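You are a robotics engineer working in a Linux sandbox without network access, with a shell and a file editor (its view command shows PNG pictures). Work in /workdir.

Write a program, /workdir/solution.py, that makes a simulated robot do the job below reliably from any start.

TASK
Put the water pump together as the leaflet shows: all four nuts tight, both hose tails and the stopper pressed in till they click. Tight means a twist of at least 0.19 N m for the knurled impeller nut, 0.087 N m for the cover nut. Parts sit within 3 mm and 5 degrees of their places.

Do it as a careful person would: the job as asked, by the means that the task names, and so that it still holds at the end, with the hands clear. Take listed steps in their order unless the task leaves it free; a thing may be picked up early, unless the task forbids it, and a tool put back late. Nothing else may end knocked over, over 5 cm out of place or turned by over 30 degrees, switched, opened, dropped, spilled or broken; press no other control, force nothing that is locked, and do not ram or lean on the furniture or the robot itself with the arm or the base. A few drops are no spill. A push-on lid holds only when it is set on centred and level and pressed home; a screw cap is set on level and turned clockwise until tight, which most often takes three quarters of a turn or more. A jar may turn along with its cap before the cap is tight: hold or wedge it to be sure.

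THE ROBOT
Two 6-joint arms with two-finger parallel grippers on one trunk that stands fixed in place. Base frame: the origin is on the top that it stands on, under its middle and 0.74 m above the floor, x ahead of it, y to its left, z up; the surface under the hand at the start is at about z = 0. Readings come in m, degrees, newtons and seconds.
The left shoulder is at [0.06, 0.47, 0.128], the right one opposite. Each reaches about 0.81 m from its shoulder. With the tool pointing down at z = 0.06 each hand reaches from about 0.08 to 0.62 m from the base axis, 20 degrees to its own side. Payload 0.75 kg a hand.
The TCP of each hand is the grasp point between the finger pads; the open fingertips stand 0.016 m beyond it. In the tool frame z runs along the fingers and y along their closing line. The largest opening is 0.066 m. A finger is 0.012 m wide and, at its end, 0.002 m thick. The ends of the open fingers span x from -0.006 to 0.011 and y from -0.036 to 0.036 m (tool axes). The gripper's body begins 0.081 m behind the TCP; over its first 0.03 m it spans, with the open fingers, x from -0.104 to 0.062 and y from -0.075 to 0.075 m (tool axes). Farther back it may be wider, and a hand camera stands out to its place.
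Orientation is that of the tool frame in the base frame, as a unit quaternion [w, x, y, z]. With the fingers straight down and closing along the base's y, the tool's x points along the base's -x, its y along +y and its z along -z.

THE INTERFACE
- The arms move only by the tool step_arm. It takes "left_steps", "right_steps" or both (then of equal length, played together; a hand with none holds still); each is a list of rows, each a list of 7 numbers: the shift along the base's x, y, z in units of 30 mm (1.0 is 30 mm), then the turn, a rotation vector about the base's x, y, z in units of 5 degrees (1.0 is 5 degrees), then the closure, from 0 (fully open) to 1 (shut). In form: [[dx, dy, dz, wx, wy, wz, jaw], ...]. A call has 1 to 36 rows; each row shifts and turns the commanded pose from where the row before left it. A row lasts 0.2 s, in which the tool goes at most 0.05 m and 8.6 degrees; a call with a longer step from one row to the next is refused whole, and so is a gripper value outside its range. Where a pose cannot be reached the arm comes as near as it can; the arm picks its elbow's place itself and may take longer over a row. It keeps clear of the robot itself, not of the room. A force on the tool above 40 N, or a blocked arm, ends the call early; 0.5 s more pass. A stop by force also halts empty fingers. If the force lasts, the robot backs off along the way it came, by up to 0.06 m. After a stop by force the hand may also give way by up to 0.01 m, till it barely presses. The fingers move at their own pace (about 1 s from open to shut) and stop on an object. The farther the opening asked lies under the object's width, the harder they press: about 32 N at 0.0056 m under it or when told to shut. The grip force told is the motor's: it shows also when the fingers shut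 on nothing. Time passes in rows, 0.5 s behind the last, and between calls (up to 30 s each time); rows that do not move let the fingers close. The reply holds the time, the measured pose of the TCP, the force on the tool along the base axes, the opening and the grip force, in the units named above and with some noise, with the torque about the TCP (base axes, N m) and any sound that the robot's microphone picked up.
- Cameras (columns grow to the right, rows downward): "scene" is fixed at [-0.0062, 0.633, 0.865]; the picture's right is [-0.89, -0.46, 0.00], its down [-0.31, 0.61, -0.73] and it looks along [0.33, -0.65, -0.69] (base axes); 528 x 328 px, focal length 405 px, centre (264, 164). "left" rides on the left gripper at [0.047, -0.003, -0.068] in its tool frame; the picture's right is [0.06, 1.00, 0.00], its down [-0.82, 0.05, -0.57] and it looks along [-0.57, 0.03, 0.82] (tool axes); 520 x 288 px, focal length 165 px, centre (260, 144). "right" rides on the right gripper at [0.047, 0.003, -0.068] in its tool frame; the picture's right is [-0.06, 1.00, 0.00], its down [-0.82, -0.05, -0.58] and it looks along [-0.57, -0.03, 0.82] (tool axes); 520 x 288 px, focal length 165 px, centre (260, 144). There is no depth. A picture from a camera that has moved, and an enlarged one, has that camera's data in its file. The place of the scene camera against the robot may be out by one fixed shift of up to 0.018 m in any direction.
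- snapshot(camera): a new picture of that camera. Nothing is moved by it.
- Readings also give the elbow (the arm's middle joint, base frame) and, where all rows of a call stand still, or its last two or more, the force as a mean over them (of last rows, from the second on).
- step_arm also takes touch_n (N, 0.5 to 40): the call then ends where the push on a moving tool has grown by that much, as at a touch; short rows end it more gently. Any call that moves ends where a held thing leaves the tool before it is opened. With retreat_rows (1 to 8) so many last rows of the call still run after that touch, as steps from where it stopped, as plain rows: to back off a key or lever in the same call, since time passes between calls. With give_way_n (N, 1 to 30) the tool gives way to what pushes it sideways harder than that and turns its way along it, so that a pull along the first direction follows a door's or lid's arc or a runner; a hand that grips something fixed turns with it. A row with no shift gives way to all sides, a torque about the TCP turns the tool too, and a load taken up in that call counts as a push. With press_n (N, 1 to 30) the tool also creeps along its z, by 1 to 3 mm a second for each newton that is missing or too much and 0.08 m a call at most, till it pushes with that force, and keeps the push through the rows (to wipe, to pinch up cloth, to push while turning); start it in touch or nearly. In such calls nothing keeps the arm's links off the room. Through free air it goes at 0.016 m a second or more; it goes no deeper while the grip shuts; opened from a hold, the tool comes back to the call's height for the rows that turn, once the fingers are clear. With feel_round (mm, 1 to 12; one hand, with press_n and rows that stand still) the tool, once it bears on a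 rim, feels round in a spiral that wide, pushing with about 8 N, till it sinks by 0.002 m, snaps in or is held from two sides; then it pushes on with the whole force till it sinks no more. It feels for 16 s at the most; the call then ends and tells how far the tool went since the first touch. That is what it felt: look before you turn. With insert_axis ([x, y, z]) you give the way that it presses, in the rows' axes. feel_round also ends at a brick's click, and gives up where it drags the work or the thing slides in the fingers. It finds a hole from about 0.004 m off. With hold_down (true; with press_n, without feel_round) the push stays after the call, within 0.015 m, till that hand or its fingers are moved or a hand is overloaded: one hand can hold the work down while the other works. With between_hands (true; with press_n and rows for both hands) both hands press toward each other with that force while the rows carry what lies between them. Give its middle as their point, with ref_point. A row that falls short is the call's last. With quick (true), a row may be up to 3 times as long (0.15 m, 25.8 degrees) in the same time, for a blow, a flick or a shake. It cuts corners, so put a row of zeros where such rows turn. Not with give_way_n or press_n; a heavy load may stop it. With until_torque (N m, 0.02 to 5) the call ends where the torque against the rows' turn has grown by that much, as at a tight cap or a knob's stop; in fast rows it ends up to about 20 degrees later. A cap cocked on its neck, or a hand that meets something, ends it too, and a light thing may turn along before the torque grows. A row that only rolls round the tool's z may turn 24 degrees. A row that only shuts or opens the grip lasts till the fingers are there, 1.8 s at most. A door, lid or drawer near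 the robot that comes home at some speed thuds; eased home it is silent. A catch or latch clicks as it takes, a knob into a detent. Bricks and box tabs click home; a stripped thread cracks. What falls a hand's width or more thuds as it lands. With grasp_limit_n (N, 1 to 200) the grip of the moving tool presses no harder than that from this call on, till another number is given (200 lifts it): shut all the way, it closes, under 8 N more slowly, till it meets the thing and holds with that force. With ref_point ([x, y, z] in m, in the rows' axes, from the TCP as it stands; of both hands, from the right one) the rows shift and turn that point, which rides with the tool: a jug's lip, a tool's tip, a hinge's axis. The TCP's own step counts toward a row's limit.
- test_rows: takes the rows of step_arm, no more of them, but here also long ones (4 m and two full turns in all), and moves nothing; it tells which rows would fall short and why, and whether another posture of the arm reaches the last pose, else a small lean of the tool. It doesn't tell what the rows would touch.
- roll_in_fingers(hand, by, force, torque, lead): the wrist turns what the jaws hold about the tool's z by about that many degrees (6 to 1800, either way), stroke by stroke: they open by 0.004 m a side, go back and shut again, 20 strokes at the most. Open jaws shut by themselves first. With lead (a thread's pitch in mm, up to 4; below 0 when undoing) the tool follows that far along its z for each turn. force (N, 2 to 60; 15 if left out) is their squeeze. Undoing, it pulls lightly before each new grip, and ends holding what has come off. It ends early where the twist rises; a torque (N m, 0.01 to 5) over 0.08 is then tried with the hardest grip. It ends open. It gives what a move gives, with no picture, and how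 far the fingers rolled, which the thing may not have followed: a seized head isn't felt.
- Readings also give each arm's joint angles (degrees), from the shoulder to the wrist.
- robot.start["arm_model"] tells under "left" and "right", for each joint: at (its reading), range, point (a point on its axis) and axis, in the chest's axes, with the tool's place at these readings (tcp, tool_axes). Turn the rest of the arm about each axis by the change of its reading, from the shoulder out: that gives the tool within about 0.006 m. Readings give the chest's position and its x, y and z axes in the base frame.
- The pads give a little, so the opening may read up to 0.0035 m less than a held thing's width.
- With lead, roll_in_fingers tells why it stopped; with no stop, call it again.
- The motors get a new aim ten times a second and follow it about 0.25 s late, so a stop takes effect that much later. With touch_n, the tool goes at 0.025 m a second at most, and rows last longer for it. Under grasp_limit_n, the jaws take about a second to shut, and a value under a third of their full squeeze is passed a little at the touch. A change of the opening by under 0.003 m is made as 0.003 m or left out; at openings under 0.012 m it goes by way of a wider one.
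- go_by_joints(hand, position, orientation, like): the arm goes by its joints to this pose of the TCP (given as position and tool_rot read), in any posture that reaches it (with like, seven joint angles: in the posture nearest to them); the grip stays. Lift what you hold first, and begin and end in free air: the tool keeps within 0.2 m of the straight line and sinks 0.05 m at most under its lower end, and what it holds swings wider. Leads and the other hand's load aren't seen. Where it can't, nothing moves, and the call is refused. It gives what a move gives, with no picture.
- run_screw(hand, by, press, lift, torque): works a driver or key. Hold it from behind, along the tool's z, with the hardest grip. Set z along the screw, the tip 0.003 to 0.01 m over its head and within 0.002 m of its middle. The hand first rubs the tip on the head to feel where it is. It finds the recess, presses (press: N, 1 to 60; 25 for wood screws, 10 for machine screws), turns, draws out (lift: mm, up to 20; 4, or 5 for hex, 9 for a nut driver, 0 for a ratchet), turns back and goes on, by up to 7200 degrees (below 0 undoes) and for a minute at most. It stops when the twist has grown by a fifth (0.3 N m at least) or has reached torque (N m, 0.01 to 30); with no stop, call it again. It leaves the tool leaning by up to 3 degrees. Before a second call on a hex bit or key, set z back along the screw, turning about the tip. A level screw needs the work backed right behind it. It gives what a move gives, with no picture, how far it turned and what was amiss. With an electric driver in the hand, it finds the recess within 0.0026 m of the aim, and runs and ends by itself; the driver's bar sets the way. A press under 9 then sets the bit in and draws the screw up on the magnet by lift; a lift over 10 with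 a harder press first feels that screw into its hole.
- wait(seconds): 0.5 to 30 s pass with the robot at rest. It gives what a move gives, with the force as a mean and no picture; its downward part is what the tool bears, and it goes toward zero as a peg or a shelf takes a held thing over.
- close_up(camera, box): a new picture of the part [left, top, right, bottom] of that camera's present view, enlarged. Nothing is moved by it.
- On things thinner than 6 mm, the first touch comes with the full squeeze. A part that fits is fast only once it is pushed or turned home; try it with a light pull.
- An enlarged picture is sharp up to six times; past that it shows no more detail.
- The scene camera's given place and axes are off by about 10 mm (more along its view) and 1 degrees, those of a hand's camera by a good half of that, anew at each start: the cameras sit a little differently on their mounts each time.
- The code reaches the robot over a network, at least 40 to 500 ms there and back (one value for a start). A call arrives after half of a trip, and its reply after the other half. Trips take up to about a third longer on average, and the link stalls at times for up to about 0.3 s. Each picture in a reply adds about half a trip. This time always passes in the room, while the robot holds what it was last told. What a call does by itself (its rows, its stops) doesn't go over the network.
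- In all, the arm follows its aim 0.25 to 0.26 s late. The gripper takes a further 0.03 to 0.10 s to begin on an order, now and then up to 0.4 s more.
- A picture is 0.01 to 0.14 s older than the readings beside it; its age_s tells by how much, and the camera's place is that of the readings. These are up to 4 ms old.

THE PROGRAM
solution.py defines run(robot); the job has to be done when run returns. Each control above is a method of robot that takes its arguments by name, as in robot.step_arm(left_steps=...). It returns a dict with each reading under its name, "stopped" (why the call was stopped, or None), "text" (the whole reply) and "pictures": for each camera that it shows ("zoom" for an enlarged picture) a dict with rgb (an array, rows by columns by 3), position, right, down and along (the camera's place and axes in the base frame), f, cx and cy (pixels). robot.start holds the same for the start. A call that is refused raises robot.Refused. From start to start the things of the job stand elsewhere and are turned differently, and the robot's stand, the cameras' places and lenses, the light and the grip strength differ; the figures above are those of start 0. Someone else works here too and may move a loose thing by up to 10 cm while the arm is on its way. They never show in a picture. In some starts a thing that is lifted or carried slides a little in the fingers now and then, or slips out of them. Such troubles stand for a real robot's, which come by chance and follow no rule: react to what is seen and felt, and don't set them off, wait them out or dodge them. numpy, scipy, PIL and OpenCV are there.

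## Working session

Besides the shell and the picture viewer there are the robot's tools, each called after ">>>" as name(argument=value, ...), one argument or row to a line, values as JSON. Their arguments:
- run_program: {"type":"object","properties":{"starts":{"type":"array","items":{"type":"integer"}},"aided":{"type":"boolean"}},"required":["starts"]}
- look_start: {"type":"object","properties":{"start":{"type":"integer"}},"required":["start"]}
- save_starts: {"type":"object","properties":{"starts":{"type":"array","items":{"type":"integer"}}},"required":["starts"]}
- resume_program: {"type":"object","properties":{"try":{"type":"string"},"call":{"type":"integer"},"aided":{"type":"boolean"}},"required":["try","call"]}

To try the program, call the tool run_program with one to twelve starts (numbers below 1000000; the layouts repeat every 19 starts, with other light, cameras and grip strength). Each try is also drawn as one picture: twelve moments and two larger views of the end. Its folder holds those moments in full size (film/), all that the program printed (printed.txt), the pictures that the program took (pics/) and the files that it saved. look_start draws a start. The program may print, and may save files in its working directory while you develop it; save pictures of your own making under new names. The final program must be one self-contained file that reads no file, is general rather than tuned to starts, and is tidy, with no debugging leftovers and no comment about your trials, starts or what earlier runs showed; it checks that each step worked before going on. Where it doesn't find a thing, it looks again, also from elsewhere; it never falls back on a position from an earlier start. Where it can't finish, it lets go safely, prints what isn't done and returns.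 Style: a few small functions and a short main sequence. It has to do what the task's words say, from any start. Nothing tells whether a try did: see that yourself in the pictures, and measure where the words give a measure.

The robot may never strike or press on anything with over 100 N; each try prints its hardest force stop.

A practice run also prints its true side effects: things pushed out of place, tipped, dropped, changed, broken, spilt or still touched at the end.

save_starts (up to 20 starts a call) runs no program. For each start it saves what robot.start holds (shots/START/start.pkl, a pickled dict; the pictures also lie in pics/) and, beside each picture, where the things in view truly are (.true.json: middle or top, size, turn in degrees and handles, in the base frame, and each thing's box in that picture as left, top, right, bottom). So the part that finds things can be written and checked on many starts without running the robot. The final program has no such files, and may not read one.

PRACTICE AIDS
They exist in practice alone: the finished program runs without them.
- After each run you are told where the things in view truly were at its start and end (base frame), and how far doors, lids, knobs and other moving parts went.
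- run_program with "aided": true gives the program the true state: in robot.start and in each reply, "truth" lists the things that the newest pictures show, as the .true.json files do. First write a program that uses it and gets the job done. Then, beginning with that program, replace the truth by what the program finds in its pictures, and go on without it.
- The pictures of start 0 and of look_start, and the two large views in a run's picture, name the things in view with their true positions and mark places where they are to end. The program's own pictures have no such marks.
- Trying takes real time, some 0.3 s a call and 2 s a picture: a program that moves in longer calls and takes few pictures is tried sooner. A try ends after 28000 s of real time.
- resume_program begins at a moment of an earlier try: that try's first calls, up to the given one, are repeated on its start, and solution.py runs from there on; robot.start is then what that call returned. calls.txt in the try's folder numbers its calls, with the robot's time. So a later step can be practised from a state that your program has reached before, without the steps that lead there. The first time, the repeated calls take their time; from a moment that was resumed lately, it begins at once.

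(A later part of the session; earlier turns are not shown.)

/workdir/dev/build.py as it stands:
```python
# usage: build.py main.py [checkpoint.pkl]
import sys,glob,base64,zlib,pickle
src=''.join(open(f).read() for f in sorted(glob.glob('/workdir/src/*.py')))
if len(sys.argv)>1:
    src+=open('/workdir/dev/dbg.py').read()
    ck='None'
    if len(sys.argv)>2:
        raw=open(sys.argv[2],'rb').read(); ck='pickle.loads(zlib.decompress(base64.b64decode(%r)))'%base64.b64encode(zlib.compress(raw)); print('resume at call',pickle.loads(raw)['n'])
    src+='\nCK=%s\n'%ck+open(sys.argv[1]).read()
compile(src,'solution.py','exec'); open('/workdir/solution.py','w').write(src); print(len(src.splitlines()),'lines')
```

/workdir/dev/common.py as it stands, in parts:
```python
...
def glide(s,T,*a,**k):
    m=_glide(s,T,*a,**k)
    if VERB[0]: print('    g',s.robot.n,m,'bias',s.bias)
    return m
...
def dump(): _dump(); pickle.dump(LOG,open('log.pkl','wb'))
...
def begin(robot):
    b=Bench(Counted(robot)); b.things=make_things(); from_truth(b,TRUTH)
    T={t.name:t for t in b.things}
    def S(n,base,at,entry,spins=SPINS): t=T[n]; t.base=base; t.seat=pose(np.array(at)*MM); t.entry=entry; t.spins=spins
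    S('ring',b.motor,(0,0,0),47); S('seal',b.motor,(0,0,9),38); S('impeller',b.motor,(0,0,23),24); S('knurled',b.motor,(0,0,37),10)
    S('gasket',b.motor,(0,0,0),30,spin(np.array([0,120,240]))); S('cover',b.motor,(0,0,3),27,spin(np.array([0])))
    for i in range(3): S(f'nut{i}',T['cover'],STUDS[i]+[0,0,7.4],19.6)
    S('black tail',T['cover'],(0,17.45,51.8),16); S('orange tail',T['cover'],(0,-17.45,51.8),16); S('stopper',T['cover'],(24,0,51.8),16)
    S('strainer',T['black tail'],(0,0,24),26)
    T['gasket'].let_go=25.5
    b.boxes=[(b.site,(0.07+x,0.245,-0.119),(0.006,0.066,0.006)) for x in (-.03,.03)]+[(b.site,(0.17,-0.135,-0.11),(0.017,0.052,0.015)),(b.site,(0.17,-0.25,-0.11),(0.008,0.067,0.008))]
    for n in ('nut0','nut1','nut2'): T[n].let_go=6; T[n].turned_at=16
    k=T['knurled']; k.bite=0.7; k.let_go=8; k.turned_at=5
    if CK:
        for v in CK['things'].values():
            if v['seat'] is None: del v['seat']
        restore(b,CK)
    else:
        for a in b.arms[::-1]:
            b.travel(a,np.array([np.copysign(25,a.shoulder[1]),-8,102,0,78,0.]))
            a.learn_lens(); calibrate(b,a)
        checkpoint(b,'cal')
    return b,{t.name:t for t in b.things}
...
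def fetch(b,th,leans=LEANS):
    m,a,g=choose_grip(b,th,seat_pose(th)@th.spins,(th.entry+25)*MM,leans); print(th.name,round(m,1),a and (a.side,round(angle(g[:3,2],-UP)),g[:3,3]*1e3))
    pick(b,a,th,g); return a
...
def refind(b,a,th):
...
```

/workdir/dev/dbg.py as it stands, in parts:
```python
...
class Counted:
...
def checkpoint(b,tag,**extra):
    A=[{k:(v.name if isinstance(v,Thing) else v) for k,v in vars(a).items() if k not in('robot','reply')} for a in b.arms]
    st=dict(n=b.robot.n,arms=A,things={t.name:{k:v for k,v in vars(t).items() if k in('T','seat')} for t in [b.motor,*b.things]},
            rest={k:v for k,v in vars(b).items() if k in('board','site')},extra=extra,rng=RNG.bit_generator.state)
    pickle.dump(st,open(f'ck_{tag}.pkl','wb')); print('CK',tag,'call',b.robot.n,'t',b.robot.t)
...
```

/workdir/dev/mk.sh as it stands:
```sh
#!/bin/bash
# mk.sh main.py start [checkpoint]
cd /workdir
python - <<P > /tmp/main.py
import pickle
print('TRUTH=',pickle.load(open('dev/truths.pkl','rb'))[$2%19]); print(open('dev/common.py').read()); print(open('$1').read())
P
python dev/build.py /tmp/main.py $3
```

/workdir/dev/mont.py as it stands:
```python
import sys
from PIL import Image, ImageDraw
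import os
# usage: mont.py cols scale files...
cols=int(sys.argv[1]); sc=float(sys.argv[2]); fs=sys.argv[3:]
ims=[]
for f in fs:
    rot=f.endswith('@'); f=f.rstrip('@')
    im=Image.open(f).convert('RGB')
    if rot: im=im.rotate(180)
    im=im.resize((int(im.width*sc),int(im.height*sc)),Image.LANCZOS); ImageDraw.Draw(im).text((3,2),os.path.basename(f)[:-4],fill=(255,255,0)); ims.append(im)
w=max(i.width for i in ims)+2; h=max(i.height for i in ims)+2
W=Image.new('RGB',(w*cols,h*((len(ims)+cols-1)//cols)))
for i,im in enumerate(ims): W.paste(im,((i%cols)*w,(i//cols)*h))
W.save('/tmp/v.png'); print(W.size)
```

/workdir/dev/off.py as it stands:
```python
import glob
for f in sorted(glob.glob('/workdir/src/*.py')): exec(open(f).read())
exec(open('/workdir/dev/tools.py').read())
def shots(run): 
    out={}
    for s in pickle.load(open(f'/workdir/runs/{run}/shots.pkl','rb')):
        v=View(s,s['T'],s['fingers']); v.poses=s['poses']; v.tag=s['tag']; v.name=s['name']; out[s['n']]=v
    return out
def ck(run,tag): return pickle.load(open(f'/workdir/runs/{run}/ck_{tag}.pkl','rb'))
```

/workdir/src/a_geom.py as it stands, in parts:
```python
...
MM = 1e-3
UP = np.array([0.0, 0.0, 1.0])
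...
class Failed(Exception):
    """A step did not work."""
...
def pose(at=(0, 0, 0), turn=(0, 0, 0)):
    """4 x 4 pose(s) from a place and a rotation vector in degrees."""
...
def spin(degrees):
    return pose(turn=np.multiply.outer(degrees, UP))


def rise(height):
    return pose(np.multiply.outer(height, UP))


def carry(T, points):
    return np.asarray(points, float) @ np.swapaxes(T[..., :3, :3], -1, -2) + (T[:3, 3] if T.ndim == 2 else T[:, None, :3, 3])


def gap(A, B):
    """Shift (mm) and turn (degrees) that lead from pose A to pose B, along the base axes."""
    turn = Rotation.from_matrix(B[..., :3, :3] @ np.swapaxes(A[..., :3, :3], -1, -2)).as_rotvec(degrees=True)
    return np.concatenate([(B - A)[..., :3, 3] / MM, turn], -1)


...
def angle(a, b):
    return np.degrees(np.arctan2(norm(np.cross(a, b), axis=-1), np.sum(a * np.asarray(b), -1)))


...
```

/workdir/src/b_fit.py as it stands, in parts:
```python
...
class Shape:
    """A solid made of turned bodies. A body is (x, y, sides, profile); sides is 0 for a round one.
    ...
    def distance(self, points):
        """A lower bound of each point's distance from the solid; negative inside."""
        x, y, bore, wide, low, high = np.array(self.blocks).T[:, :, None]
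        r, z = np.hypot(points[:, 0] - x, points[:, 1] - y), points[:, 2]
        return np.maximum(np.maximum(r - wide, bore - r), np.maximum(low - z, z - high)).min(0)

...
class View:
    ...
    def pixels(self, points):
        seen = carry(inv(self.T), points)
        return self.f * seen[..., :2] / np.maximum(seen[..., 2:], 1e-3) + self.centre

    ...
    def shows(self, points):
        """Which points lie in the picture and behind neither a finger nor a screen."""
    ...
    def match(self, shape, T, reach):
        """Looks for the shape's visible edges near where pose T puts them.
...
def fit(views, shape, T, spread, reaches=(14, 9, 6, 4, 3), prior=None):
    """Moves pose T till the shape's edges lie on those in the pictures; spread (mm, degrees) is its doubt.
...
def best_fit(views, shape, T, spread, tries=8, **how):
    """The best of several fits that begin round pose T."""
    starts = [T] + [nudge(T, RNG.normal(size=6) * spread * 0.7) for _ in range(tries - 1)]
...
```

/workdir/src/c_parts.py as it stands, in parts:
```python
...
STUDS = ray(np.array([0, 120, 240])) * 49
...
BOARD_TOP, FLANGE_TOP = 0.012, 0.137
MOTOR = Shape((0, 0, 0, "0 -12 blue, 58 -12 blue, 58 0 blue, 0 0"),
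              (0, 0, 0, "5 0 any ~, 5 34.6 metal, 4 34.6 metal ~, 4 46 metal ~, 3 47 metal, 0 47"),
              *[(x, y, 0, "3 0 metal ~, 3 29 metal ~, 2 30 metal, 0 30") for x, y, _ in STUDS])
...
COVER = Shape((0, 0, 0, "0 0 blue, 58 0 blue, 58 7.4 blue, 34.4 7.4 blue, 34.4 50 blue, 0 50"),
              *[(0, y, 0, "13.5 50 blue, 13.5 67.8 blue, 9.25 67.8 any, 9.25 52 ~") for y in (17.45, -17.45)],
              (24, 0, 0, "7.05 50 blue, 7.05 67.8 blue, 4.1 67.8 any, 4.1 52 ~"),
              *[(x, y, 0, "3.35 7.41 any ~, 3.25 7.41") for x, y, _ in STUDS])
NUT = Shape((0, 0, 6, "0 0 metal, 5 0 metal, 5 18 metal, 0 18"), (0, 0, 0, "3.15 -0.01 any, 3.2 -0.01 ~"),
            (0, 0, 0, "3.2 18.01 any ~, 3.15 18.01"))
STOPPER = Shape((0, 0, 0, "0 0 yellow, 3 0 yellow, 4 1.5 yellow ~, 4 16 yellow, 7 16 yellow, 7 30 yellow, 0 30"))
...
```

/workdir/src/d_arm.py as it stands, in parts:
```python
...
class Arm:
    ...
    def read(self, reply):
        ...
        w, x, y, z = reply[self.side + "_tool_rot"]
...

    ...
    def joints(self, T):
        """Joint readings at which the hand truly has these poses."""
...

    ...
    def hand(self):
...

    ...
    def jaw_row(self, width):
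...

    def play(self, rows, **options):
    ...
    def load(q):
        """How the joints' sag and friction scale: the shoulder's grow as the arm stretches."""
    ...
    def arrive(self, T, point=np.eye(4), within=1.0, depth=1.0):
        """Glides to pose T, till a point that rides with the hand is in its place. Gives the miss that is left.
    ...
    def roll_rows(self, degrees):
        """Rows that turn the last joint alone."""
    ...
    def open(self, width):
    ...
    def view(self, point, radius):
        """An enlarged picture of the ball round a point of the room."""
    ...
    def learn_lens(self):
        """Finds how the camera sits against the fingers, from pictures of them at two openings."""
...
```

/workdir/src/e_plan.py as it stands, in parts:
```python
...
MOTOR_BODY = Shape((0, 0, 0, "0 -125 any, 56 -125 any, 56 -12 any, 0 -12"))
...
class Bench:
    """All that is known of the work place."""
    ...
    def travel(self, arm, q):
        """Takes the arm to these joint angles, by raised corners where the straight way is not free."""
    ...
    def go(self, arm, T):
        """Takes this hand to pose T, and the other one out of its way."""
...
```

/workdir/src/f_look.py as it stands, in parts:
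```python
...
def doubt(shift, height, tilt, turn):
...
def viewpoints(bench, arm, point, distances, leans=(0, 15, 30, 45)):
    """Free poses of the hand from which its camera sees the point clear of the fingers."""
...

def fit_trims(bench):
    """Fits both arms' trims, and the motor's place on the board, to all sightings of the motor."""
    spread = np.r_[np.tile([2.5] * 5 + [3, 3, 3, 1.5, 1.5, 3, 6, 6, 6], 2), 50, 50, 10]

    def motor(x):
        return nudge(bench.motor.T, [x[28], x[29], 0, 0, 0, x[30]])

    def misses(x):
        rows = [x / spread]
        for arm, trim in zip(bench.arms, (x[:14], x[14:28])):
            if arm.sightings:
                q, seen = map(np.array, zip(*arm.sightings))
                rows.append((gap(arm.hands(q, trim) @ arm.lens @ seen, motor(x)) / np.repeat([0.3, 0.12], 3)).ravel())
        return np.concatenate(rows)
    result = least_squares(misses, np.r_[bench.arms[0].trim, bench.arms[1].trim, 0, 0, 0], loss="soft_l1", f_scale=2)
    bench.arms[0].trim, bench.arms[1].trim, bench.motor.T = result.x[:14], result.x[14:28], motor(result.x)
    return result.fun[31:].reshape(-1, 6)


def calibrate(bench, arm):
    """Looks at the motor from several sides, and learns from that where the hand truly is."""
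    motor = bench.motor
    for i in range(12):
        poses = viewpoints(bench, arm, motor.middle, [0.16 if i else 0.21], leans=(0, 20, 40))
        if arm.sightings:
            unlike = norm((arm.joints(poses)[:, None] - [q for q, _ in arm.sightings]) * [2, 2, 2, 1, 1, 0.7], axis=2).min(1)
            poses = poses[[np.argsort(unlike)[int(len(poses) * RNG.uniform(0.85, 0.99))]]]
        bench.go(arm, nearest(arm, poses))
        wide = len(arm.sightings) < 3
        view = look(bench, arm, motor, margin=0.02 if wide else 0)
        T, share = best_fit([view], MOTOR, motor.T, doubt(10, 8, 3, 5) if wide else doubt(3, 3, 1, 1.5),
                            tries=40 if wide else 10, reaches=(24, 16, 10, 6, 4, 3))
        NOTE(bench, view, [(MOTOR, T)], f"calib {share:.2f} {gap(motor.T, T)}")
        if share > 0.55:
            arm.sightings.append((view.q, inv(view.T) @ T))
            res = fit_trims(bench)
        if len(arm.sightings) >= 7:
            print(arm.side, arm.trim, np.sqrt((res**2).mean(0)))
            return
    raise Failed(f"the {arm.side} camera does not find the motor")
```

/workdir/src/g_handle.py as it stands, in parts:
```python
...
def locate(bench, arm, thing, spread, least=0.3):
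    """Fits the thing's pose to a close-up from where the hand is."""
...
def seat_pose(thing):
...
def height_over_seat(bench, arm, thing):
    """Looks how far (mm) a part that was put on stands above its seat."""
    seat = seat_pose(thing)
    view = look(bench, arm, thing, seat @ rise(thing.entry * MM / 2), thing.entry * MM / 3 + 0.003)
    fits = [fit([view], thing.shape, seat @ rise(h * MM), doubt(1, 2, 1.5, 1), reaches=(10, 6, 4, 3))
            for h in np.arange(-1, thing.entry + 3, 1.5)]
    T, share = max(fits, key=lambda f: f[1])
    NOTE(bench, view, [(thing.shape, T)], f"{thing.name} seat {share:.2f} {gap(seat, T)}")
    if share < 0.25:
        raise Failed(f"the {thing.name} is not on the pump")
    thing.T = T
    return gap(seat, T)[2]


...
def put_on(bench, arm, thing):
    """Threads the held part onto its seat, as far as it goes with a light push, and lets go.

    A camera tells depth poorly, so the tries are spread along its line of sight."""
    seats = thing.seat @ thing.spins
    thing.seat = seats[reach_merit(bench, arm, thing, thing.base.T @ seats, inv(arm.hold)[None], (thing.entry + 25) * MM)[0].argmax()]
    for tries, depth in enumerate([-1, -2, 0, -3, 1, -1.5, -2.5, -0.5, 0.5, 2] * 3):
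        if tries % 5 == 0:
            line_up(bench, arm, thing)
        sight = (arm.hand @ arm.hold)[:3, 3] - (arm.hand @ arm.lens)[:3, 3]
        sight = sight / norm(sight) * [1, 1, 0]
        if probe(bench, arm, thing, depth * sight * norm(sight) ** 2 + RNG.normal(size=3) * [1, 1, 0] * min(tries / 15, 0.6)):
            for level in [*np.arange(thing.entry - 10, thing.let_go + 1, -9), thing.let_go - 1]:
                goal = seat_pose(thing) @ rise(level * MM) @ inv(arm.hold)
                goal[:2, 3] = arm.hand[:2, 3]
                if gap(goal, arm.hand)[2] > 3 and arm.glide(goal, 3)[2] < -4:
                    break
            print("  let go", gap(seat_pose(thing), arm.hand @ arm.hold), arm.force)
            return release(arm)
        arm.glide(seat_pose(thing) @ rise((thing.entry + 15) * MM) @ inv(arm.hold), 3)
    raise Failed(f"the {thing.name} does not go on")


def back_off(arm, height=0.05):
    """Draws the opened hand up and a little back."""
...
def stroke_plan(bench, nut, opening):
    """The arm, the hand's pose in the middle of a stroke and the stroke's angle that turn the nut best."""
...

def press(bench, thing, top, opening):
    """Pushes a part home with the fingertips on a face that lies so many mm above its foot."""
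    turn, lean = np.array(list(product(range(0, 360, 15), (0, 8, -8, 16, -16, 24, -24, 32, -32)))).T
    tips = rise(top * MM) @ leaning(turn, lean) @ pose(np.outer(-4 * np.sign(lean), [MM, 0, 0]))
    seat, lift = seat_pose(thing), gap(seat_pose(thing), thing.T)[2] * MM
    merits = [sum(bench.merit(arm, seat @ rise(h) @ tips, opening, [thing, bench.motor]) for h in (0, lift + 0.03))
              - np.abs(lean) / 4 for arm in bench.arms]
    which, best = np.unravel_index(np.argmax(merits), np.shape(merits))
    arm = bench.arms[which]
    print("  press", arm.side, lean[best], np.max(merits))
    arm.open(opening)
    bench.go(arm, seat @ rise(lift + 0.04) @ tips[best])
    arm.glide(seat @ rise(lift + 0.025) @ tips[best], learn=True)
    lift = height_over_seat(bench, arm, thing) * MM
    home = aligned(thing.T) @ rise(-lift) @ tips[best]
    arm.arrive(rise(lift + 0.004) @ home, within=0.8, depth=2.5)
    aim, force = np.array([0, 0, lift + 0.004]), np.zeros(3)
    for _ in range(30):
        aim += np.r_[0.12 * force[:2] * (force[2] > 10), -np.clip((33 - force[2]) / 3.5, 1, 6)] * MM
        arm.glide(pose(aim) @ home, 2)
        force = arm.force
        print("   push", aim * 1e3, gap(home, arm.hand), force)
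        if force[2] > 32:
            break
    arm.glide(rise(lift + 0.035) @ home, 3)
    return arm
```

View /tmp/v.png

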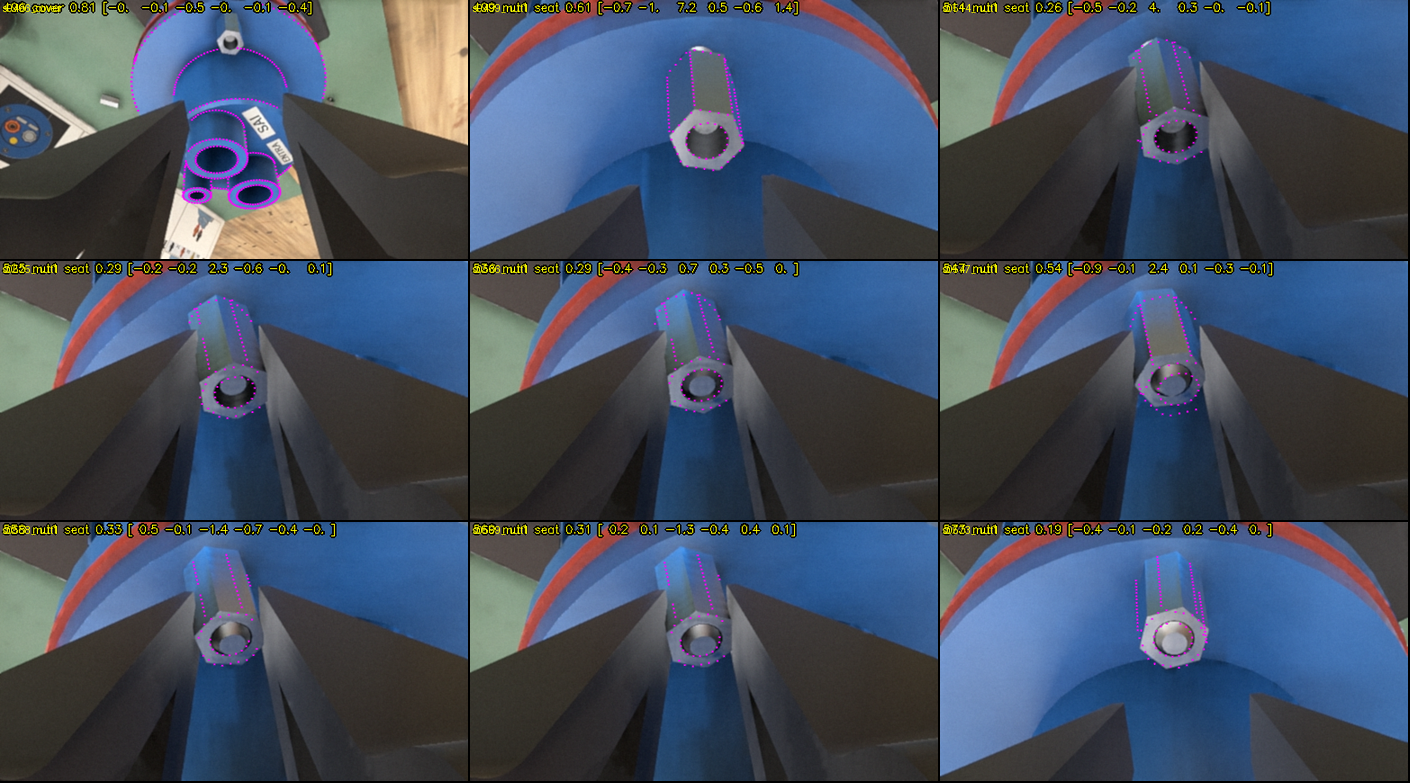

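```bash
cd /workdir && cat > /tmp/t.py <<'E'
exec(open('dev/off.py').read())
np.set_printoptions(precision=2,suppress=True)
S=shots('040_start0'); S9=shots('039_start0')
def nut(af,L,bore=3.15): return Shape((0,0,6,f"0 0 metal, {af/2} 0 metal, {af/2} {L} metal, 0 {L}"),(0,0,0,f"{bore} -0.01 any, {bore+.05} -0.01 ~"),(0,0,0,f"{bore+.05} {L+.01} any ~, {bore} {L+.01}"))
def rms(v,sh,T):
    p,px,ac,w=v.match(sh,T,3); m=((px-v.pixels(carry(T,p)))*ac).sum(1); return (w*np.exp(-(m/0.8)**2)).sum()/len(w)
C=S[496].poses[0]
for n in (499,573):
    v=S[n]; C2,s=fit([v],COVER,C,doubt(1,.5,.2,.1),reaches=(8,5,3)); print(n,'cover',gap(C,C2),s)
    seat=C2@pose((STUDS[2]+[0,0,7.4])*MM)
    for af in (9.8,10,10.2,10.4,10.6):
        sh=nut(af,18)
        T,s=max((fit([v],sh,seat@rise(h*MM)@spin(a),doubt(.5,2,.3,5),reaches=(10,6,4,3)) for a in range(0,60,10) for h in ((5,7) if n==499 else (0,1.5))),key=lambda f:f[1])
        print('  ',af,round(s,2),round(rms(v,sh,T),2),gap(seat,T)[:3])
for v in (S[412],S[471],S[488],S9[504]):
    out=[]
    for L in (17.4,17.7,18,18.3,18.6):
        sh=nut(10,L); T,s=best_fit([v],sh,v.poses[0],doubt(3,3,3,3),tries=6,reaches=(8,6,4,3)); out.append((L,round(rms(v,sh,T),2),round(1e3*(norm(carry(T,sh.middle)-v.T[:3,3])),1)))
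    print([tuple(map(float,o)) for o in out])
E
python /tmp/t.py
```

```text
499 cover [-0.02  0.1   0.3  -0.11  0.05  0.01] 0.6688509718550877
   9.8 0.41 0.35 [-0.34 -0.37  5.36]
   10 0.64 0.54 [-0.7  -0.69  6.01]
   10.2 0.71 0.64 [-0.49 -0.28  5.28]
   10.4 0.68 0.61 [-0.22  0.23  4.38]
   10.6 0.6 0.5 [0.01 0.67 3.65]
573 cover [ 0.56 -0.21  0.32 -0.06  0.04 -0.  ] 0.758402843210034
   9.8 0.34 0.25 [-0.51 -0.05  1.92]
   10 0.39 0.34 [-0.84 -0.05 -0.7 ]
   10.2 0.49 0.49 [-1.03  0.09 -0.8 ]
   10.4 0.61 0.58 [-0.96  0.34 -1.24]
   10.6 0.56 0.45 [-0.76  0.59 -1.71]
[(17.4, 0.71, 88.8), (17.7, 0.57, 89.3), (18.0, 0.66, 88.8), (18.3, 0.68, 89.4), (18.6, 0.47, 89.9)]
[(17.4, 0.69, 88.6), (17.7, 0.7, 89.7), (18.0, 0.69, 88.9), (18.3, 0.65, 89.4), (18.6, 0.56, 90.3)]
[(17.4, 0.59, 87.9), (17.7, 0.65, 88.6), (18.0, 0.62, 88.5), (18.3, 0.61, 89.2), (18.6, 0.62, 89.6)]
[(17.4, 0.72, 87.8), (17.7, 0.74, 88.8), (18.0, 0.72, 88.6), (18.3, 0.63, 89.6), (18.6, 0.5, 90.8)]
```

```bash
cd /workdir && python - <<'E'
s=open('src/c_parts.py').read()
s=s.replace('''"0 0 metal, 5 0 metal, 5 18 metal, 0 18")''','''"0 0 metal, 5.12 0 metal, 5.12 18.3 metal, 0 18.3")''').replace("3.2 18.01 any ~, 3.15 18.01","3.2 18.31 any ~, 3.15 18.31")
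open('src/c_parts.py','w').write(s)
s=open('src/g_handle.py').read()
s=s.replace("""    fits = [fit([view], thing.shape, seat @ rise(h * MM), doubt(1, 2, 1.5, 1), reaches=(10, 6, 4, 3))
            for h in np.arange(-1, thing.entry + 3, 1.5)]
""","""    fits = [fit([view], thing.shape, seat @ rise(h * MM) @ spin(a), doubt(0.7, 2, 1.5, 4), reaches=(10, 6, 4, 3))
            for h in np.arange(-1, thing.entry + 3, 1.5) for a in ((0, 15, 30, 45) if thing.shape.sided else [0])]
""")
s=s.replace("[-1, -2, 0, -3, 1, -1.5, -2.5, -0.5, 0.5, 2]","[-0.5, -1.5, 0.5, -2.5, 1.5, 0, -1, 1, -2, -3]")
s=s.replace("def press(",'''def screw(bench, nut):
    """Runs a nut that stands on its thread down by short strokes, and tightens it."""
    opening = nut.width + 0.005
    arm, middle, stroke = stroke_plan(bench, nut, opening)
    middle = inv(seat_pose(nut)) @ middle
    arm.open(opening + 0.01)
    bench.go(arm, seat_pose(nut) @ rise(0.06) @ middle)
    locate(bench, arm, nut.base, doubt(2, 0.7, 0.3, 1))
    arm.glide(seat_pose(nut) @ rise(0.03) @ middle, learn=True)
    height = height_over_seat(bench, arm, nut)
    arm.open(opening)
    print("  at", arm.arrive(seat_pose(nut) @ middle, within=0.7))
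    arm.play(arm.roll_rows(stroke / 2))
    tw = []
    for _ in range(int((height - 1) / nut.pitch * 360 / max(stroke, 60))):
        arm.play(arm.jaw_row(opening) + arm.roll_rows(-stroke) + arm.jaw_row(0) + arm.roll_rows(stroke), grasp_limit_n=nut.run_grip)
        tw.append(round(100 * arm.twist))
    print("  run", tw)
    turned, firm = stroke, 0
    for tries in range(45):
        arm.play(arm.jaw_row(opening) + arm.roll_rows(-turned) + arm.jaw_row(0), grasp_limit_n=200)
        goal, twists = nut.twist * (1.1 - 0.005 * tries), [0]
        for turned in range(8, stroke + 1, 8):
            arm.play(arm.roll_rows(8))
            twists.append(arm.twist)
            if twists[-1] > goal and (twists[-2] > goal or twists[-1] > 1.2 * goal):
                firm += 1
                break
        print("  tight", tries, np.round(np.array(twists[1:]) * 100).astype(int), arm.width)
        if firm == 3:
            break
    arm.play(arm.jaw_row(opening) + arm.roll_rows(stroke / 2 - turned))
    arm.glide(seat_pose(nut) @ rise(0.035) @ middle, 5)
    if height_over_seat(bench, arm, nut) > 2.2 or firm < 3:
        raise Failed(f"the {nut.name} is not tight")


def press(''')
open('src/g_handle.py','w').write(s)
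s=open('dev/common.py').read()
s=s.replace("T[n].turned_at=16","T[n].turned_at=16; T[n].pitch=1; T[n].twist=0.2; T[n].run_grip=200").replace("k.turned_at=5","k.turned_at=5; k.pitch=1.25; k.twist=0.33; k.run_grip=16")
open('dev/common.py','w').write(s)
E
cat > dev/m8.py <<'E'
def main(b,T):
    th=T['nut1']; a=b.arms[1]
    screw(b,th); checkpoint(b,'n1')
    th=T['nut0']; a=b.arms[0]; refind(b,a,th)
    th.T=th.T@rise(0.0183)@pose(turn=[180,0,0]); print('flipped')
    a=fetch(b,th); put_on(b,a,th); back_off(a); screw(b,th); checkpoint(b,'n0')
    th=T['nut2']; a=b.arms[1]; refind(b,a,th)
    a=fetch(b,th); put_on(b,a,th); back_off(a); screw(b,th); checkpoint(b,'n2')
E
dev/mk.sh dev/m8.py 0 runs/040_start0/ck_nput.pkl
```

```text
resume at call 493
1130 lines
```

>>> resume_program(
  try="040_start0",
  call=493,
)

```text
start 0: the program ran to its end; ended at 1094 s after 174 calls; force stops 0; side effects: none; picture: runs/041_start0/film.png
truly, at the start (base frame, m): ceramic seal ring middle [0.312, 0.094, 0.016], turned -84.0 degrees; sprung shaft seal middle [0.438, 0.002, 0.019], turned -85.0 degrees; brass impeller middle [0.202, 0.141, 0.019], turned 12.0 degrees; pump gasket middle [0.4, 0.095, 0.026], turned -90.0 degrees; pump cover middle [0.364, -0.424, 0.046], turned -46.0 degrees; inlet strainer middle [0.369, -0.277, 0.028], turned 25.0 degrees; knurled impeller nut middle [0.48, -0.179, 0.018], turned 180.0 degrees; cover nut middle [0.282, 0.016, 0.017], turned -177.0 degrees; cover nut middle [0.422, -0.238, 0.017], turned -177.0 degrees; cover nut middle [0.495, -0.133, 0.017], turned -176.0 degrees; black hose tail middle [0.17, -0.347, 0.014], turned 62.0 degrees; orange hose tail middle [0.491, -0.069, 0.026], turned 33.0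 degrees; priming stopper middle [0.203, -0.145, 0.019], turned 133.0 degrees; pump motor middle [0.33, -0.15, 0.098], turned -90.0 degrees; pump work board middle [0.475, -0.15, 0.006], turned -90.0 degrees; nut driver middle [0.5, -0.35, 0.027], turned -90.0 degrees
truly, at the end (base frame, m): pump gasket middle [0.33, -0.151, 0.138], turned -90.0 degrees; pump cover middle [0.331, -0.149, 0.174], turned -89.0 degrees; inlet strainer middle [0.369, -0.277, 0.028], turned 25.0 degrees; cover nut middle [0.346, 0.012, 0.017], turned 141.0 degrees; cover nut middle [0.495, -0.133, 0.017], turned -174.0 degrees; black hose tail middle [0.17, -0.347, 0.014], turned 62.0 degrees; orange hose tail middle [0.491, -0.069, 0.026], turned 34.0 degrees; priming stopper middle [0.203, -0.145, 0.019], turned 133.0 degrees; gasket rest middle [0.4, 0.095, 0.018], turned -90.0 degrees; pump motor middle [0.33, -0.15, 0.098], turned -90.0 degrees; pump work board middle [0.475, -0.15, 0.006], turned -90.0 degrees; pump leaflet middle [0.644, -0.02, 0.145], turned -90.0 degrees; nut driver middle [0.5, -0.35, 0.027], turned -90.0 degrees
  stroke 3.003879721297867 right (48, 15)
  496 cover 0.81 [ 0.3 -0.2 -0.3 -0.  -0.1 -0.4]
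  498 nut1 seat 0.73 [-0.6 -0.2  5.1  0.6 -0.3  2.9]
  at [-0.   0.1 -1.2 -0.1  0.1 -0.1]
  run [12, 14, 9, 10, 13, 10, 5, 14, 7, 9, 4, 5, 8, 9, 6, 7, 17, 5, 6, 6, 9, 7, 8, 5]
  tight 0 [ 0  0  5 12  5 12] 0.0096
  tight 1 [ 0  4  5  8 12  4] 0.0096
  tight 2 [ 3  5  7  9 15 11] 0.0096
  tight 3 [ 1 11  4  9  6  6] 0.0096
  tight 4 [ 0  7  7 15  5 10] 0.0096
  tight 5 [ 3  4  5 10 10  8] 0.0096
  tight 6 [6 4 9 9 6 7] 0.0096
  tight 7 [ 1  2  4 14  3  9] 0.0096
  tight 8 [ 5  1  2  8 11 13] 0.0096
  tight 9 [-2  5  4  7  5  6] 0.0096
  tight 10 [ 5  1  3  7  1 11] 0.0096
  tight 11 [ 3  4 10  5  7 10] 0.0093
  tight 12 [-3 14 11 14 10 12] 0.0096
  tight 13 [ 8 12  9 10  6  3] 0.0102
  tight 14 [17 16 22 19 14 12] 0.0106
  tight 15 [ 5 -2 17 19 18 14] 0.0106
  tight 16 [ 1 -4  8 19 25] 0.0099
  tight 17 [-2 -4  1 19 22 24] 0.0102
  tight 18 [ 8 -1 -6 15 26] 0.0096
  662 nut1 seat 0.78 [-0.5  0.1 -1.   0.3 -0.4 40.2]
CK n1 call 662 t 1082.4
  667 nut0 refind 0.01 [  1.9   0.4  -0.1  -3.1 -40.1 -14. ]
flipped
nut0 -inf None
Traceback (most recent call last):
  File "solution.py", line 1096, in run
    try: main(*begin(robot))
         ~~~~^^^^^^^^^^^^^^^
  File "solution.py", line 1127, in main
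    a=fetch(b,th); put_on(b,a,th); back_off(a); screw(b,th); checkpoint(b,'n0')
  File "solution.py", line 1102, in fetch
    pick(b,a,th,g); return a
    ~~~~^^^^^^^^^^
  File "solution.py", line 807, in pick
    arm.open(thing.opening)
    ^^^^^^^^
AttributeError: 'NoneType' object has no attribute 'open'
```

```bash
cd /workdir && ls shots/1 shots/1/pics; python dev/mont.py 3 0.85 $(for i in 1 2 3 4 5 6 7 9 12; do ls shots/$i/pics/*scene.png; done); cat dev/tools.py | head -50
```

```text
shots/1:
pics
start.pkl

shots/1/pics:
000_left.json
000_left.png
000_left.true.json
000_right.json
000_right.png
000_right.true.json
000_scene.json
000_scene.png
000_scene.true.json
(1350, 840)
import pickle, inspect, time, glob, json, os, sys
np.set_printoptions(precision=2,suppress=True,linewidth=170)
def campose(p):
    T=pose(p['position']); T[:3,:3]=Rotation.from_matrix(np.c_[p['right'],p['down'],p['along']]).as_matrix(); return T
def load(run): return {d['name']:d for d in pickle.load(open(f'/workdir/runs/{run}/log.pkl','rb'))}
def pic(d): return list(d['pictures'].values())[0]
def draw(v,items,sc=1,col=(255,0,255)):
    im=cv2.resize(v.rgb,None,fx=sc,fy=sc,interpolation=cv2.INTER_CUBIC)
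    for sh,T in items:
        for u in (v.pixels(carry(T,v.match(sh,T,3)[0]))+.5)*sc-.5:
            cv2.circle(im,tuple(np.round(u*4).astype(int).tolist()),3,col,-1,cv2.LINE_AA,2)
    return im
def sheet(ims,cols,path='/tmp/v.png',sc=1):
    ims=[cv2.resize(i,None,fx=sc,fy=sc,interpolation=cv2.INTER_AREA) for i in ims]
    h=max(i.shape[0] for i in ims); w=max(i.shape[1] for i in ims); W=np.zeros((h*((len(ims)+cols-1)//cols),w*cols,3),np.uint8)
    for k,i in enumerate(ims): W[k//cols*h:k//cols*h+i.shape[0],k%cols*w:k%cols*w+i.shape[1]]=i
    cv2.imwrite(path,W[...,::-1])
def label(im,t):
    im=im.copy(); cv2.putText(im,t,(3,12),cv2.FONT_HERSHEY_SIMPLEX,0.42,(0,0,0),3); cv2.putText(im,t,(3,12),cv2.FONT_HERSHEY_SIMPLEX,0.42,(255,255,0),1); return im
def rp(par): return {k:round(float(v),3) for k,v in par.items()}
def bundle(par,groups,free,reaches=(8,6,4,3,3),sig=3.0):
    """groups: [views, makers(par)->Shape per view, T, spread]; fits shape parameters and group poses"""
    par=dict(par); pri=[g[2] for g in groups]
    for reach in reaches:
        obs=[]
        for g in groups:
            o=[]
            for v,mk in zip(g[0],g[1]):
                sh=mk(par); T=g[2]; pl,px,ac,w=v.match(sh,T,reach); eye=carry(inv(T),v.T[:3,3]); allp=sh.edges(eye)[0]
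                if not len(pl): continue
                idx=np.array([np.argmin(((allp-p)**2).sum(1)) for p in pl])
                K=[]
                for k in free:
                    e=mk({**par,k:par[k]+1e-3}).edges(eye)[0]
                    if len(e)!=len(allp): e=2*allp-mk({**par,k:par[k]-1e-3}).edges(eye)[0]
                    K.append(((v.pixels(carry(T,e[idx]))-v.pixels(carry(T,pl)))*ac).sum(1)/1e-3)
                J=np.stack([((v.pixels(carry(nudge(T,s*1e-2),pl))-v.pixels(carry(T,pl)))*ac).sum(1)/1e-2 for s in np.eye(6)],1)
                r=((px-v.pixels(carry(T,pl)))*ac).sum(1); o.append((np.array(K).T.reshape(len(r),-1),J,r,w/(1+(3*r/reach)**2)))
            obs.append([np.concatenate(z) for z in zip(*o)])
        n=len(free); N=n+6*len(groups); H=np.zeros((N,N)); b=np.zeros(N); H[:n,:n]=np.eye(n)/sig**2
        for i,(K,J,r,w) in enumerate(obs):
            ix=np.r_[np.arange(n),n+6*i+np.arange(6)]; A=np.c_[K,J]; H[np.ix_(ix,ix)]+=A.T@(A*w[:,None]); b[ix]+=A.T@(w*r)
            S=np.asarray(groups[i][3],float)**-2; H[ix[n:],ix[n:]]+=S; b[ix[n:]]+=S*gap(groups[i][2],pri[i])
        x=np.linalg.solve(H,b)
        for k,dx in zip(free,x): par[k]+=dx
        for i,g in enumerate(groups): g[2]=nudge(g[2],x[n+6*i:n+6*i+6])
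    return par,[float(np.sqrt((o[3]*o[2]**2).sum()/o[3].sum())) for o in obs]
def toolpose(r,h):
    T=pose(r[h+'_position']); T[:3,:3]=Rotation.from_quat(r[h+'_tool_rot'],scalar_first=True).as_matrix(); return T
```

View /tmp/v.png

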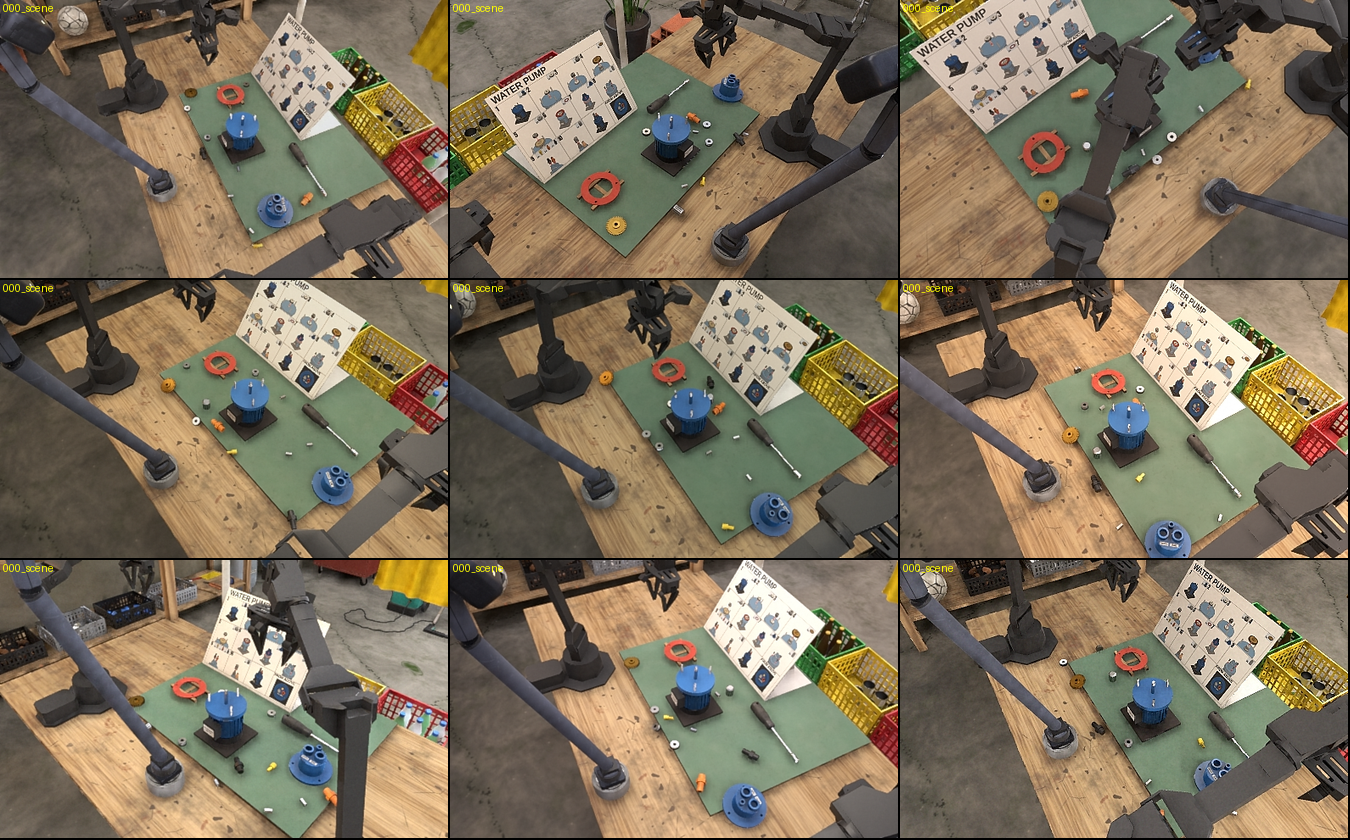

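```bash
cd /workdir && python - <<'E'
import pickle,collections
T=pickle.load(open('dev/truths.pkl','rb'))
D=collections.defaultdict(list); xs=[]
for i in range(19):
    m=[t for t in T[i] if t['name']=='pump motor'][0]
    for t in T[i]:
        D[t['name']].append((i,t['tilt']))
        if t['name'] not in('pump motor','pump leaflet','pump work board'): xs.append((t['centre'][0]-m['centre'][0],t['centre'][1]-m['centre'][1],t['centre'][0],t['centre'][1]))
for k,v in D.items(): print(k,len(v),[x for x in v if x[1] not in (0,90)],collections.Counter(x[1] for x in v if x[1] in (0,90)))
import numpy as np; print(np.min(xs,0),np.max(xs,0))
E
cat > dev/collect.py <<'E'
def NOTE(*a): pass
CK=None
def spot_view(b,spot,radius):
    for a in sorted(b.arms,key=lambda a:norm(a.shoulder-spot)):
        P=viewpoints(b,a,spot,[0.21],leans=(0,15,30,45))
        if not len(P): continue
        eye=(P@a.lens)[:,:3,3]
        line=spot+(eye-spot)[:,None]*np.linspace(.25,.9,8)[:,None]
        free=b.distance(line.reshape(-1,3)).reshape(len(P),-1).min(1)
        cost=angle(eye-spot,UP)/10+np.abs(a.joints(P)-a.q).sum(1)/150-np.minimum(free,0.03)*200
        b.go(a,P[cost.argmin()]); return a,a.view(spot,radius)
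    return None,None
def pack(v,**k): return dict(jpg=cv2.imencode('.png',v.rgb)[1],f=v.f,cx=v.centre[0]+.5,cy=v.centre[1]+.5,T=v.T,fingers=v.fingers,**k)
def run(robot):
    OUT=[]; b=Bench(Counted(robot)); TR=robot.start['truth']
    try:
        m=[t for t in TR if t['name']=='pump motor'][0]['centre']
        b.motor.T=pose([m[0],m[1],FLANGE_TOP]); b.site=b.motor.T; b.board=(b.site,(0.145,0,-0.131),(0.275,0.35,0.006))
        for a in b.arms[::-1]:
            b.travel(a,np.array([np.copysign(25,a.shoulder[1]),-8,102,0,78,0.]))
            a.learn_lens(); OUT.append(pack(a.view(a.hand[:3,3]+a.hand[:3,2]*.1,1),kind='first',side=a.side))
            calibrate(b,a)
        g=carry(b.site,np.array(list(product(np.arange(-.2,.2,.02),np.arange(-.42,.43,.02),[-.125]))))
        g=g[(b.distance(g+[0,0,.025])>0.004)|(np.abs(g[:,:2]-m[:2]).max(1)>0.08)]; g=g[np.argsort(g[:,1]+0.3*g[:,0])]; done=[]
        while len(g):
            spot=g[norm(g-g[0],axis=1)<0.11].mean(0)
            if norm(spot[:2]-m[:2])<0.08: spot=g[0]
            a,v=spot_view(b,spot,0.085)
            if v is None: g=g[norm(g-spot,axis=1)>0.05]; g=g[1:]; continue
            v.screens=[(MOTOR,b.motor.T),(MOTOR_BODY,b.motor.T)]
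            seen=np.all([v.shows(g+d) for d in ([.012,.012,0],[-.012,.012,0],[.012,-.012,0],[-.012,-.012,0])],0)&(angle(v.T[:3,3]-g,UP)<50); seen[0]=True; g=g[~seen]
            tr=b.robot.snapshot(camera=a.side)['truth'] if 0 else LAST[0]
            OUT.append(pack(v,kind='tile',side=a.side,truth=tr))
            for t in tr:
                c=np.array(t['centre'])
                if t['name'] in('pump motor','pump leaflet','pump work board','gasket rest') or not v.shows(c[None])[0] or sum(norm(c-d)<.003 for d in done)>1: continue
                done.append(c); w=a.view(c,max(t['size'])/2+0.018); OUT.append(pack(w,kind='near',side=a.side,truth=LAST[0],of=t))
    except Exception: print(traceback.format_exc()[-500:])
    pickle.dump(dict(views=OUT,motor=b.motor.T,start=TR),open('survey.pkl','wb')); print(sum(o['kind']=='tile' for o in OUT),len(OUT))
LAST=[None]
_g=Counted.__getattr__
def ga(s,k):
    f=_g(s,k)
    def call(**kw):
        r=f(**kw)
        if k=='close_up': LAST[0]=r.get('truth')
        return r
    return call
Counted.__getattr__=ga
E
sed -i 's/            print(arm.side, arm.trim, np.sqrt((res\*\*2).mean(0)))\n//' src/f_look.py; python - <<'E'
s=open('/workdir/src/f_look.py').read()
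s=s.replace("            print(arm.side, arm.trim, np.sqrt((res**2).mean(0)))\n","").replace("res = fit_trims(bench)","fit_trims(bench)").replace("    return result.fun[31:].reshape(-1, 6)\n","")
open('/workdir/src/f_look.py','w').write(s)
E
python dev/build.py dev/collect.py
```

```text
ceramic seal ring 19 [(4, 27), (8, 52)] Counter({0: 17})
sprung shaft seal 19 [(9, 35), (17, 37)] Counter({0: 17})
brass impeller 19 [(4, 22), (5, 24), (6, 19), (11, 19), (12, 20), (14, 20), (16, 23)] Counter({0: 12})
pump gasket 19 [] Counter({0: 19})
pump cover 19 [(2, 10), (5, 11), (8, 12), (9, 10), (16, 11)] Counter({0: 14})
inlet strainer 19 [(16, 88)] Counter({0: 15, 90: 3})
knurled impeller nut 19 [] Counter({0: 16, 90: 3})
cover nut 50 [] Counter({90: 50})
black hose tail 19 [(2, 70), (15, 76)] Counter({90: 17})
orange hose tail 18 [] Counter({90: 18})
priming stopper 19 [] Counter({90: 19})
pump motor 19 [] Counter({0: 19})
pump work board 14 [] Counter({0: 14})
nut driver 10 [] Counter({0: 10})
gasket rest 14 [] Counter({0: 14})
pump leaflet 6 [] Counter({0: 6})
[-0.161 -0.369  0.075 -0.517] [0.17  0.382 0.5   0.432]
1077 lines
```

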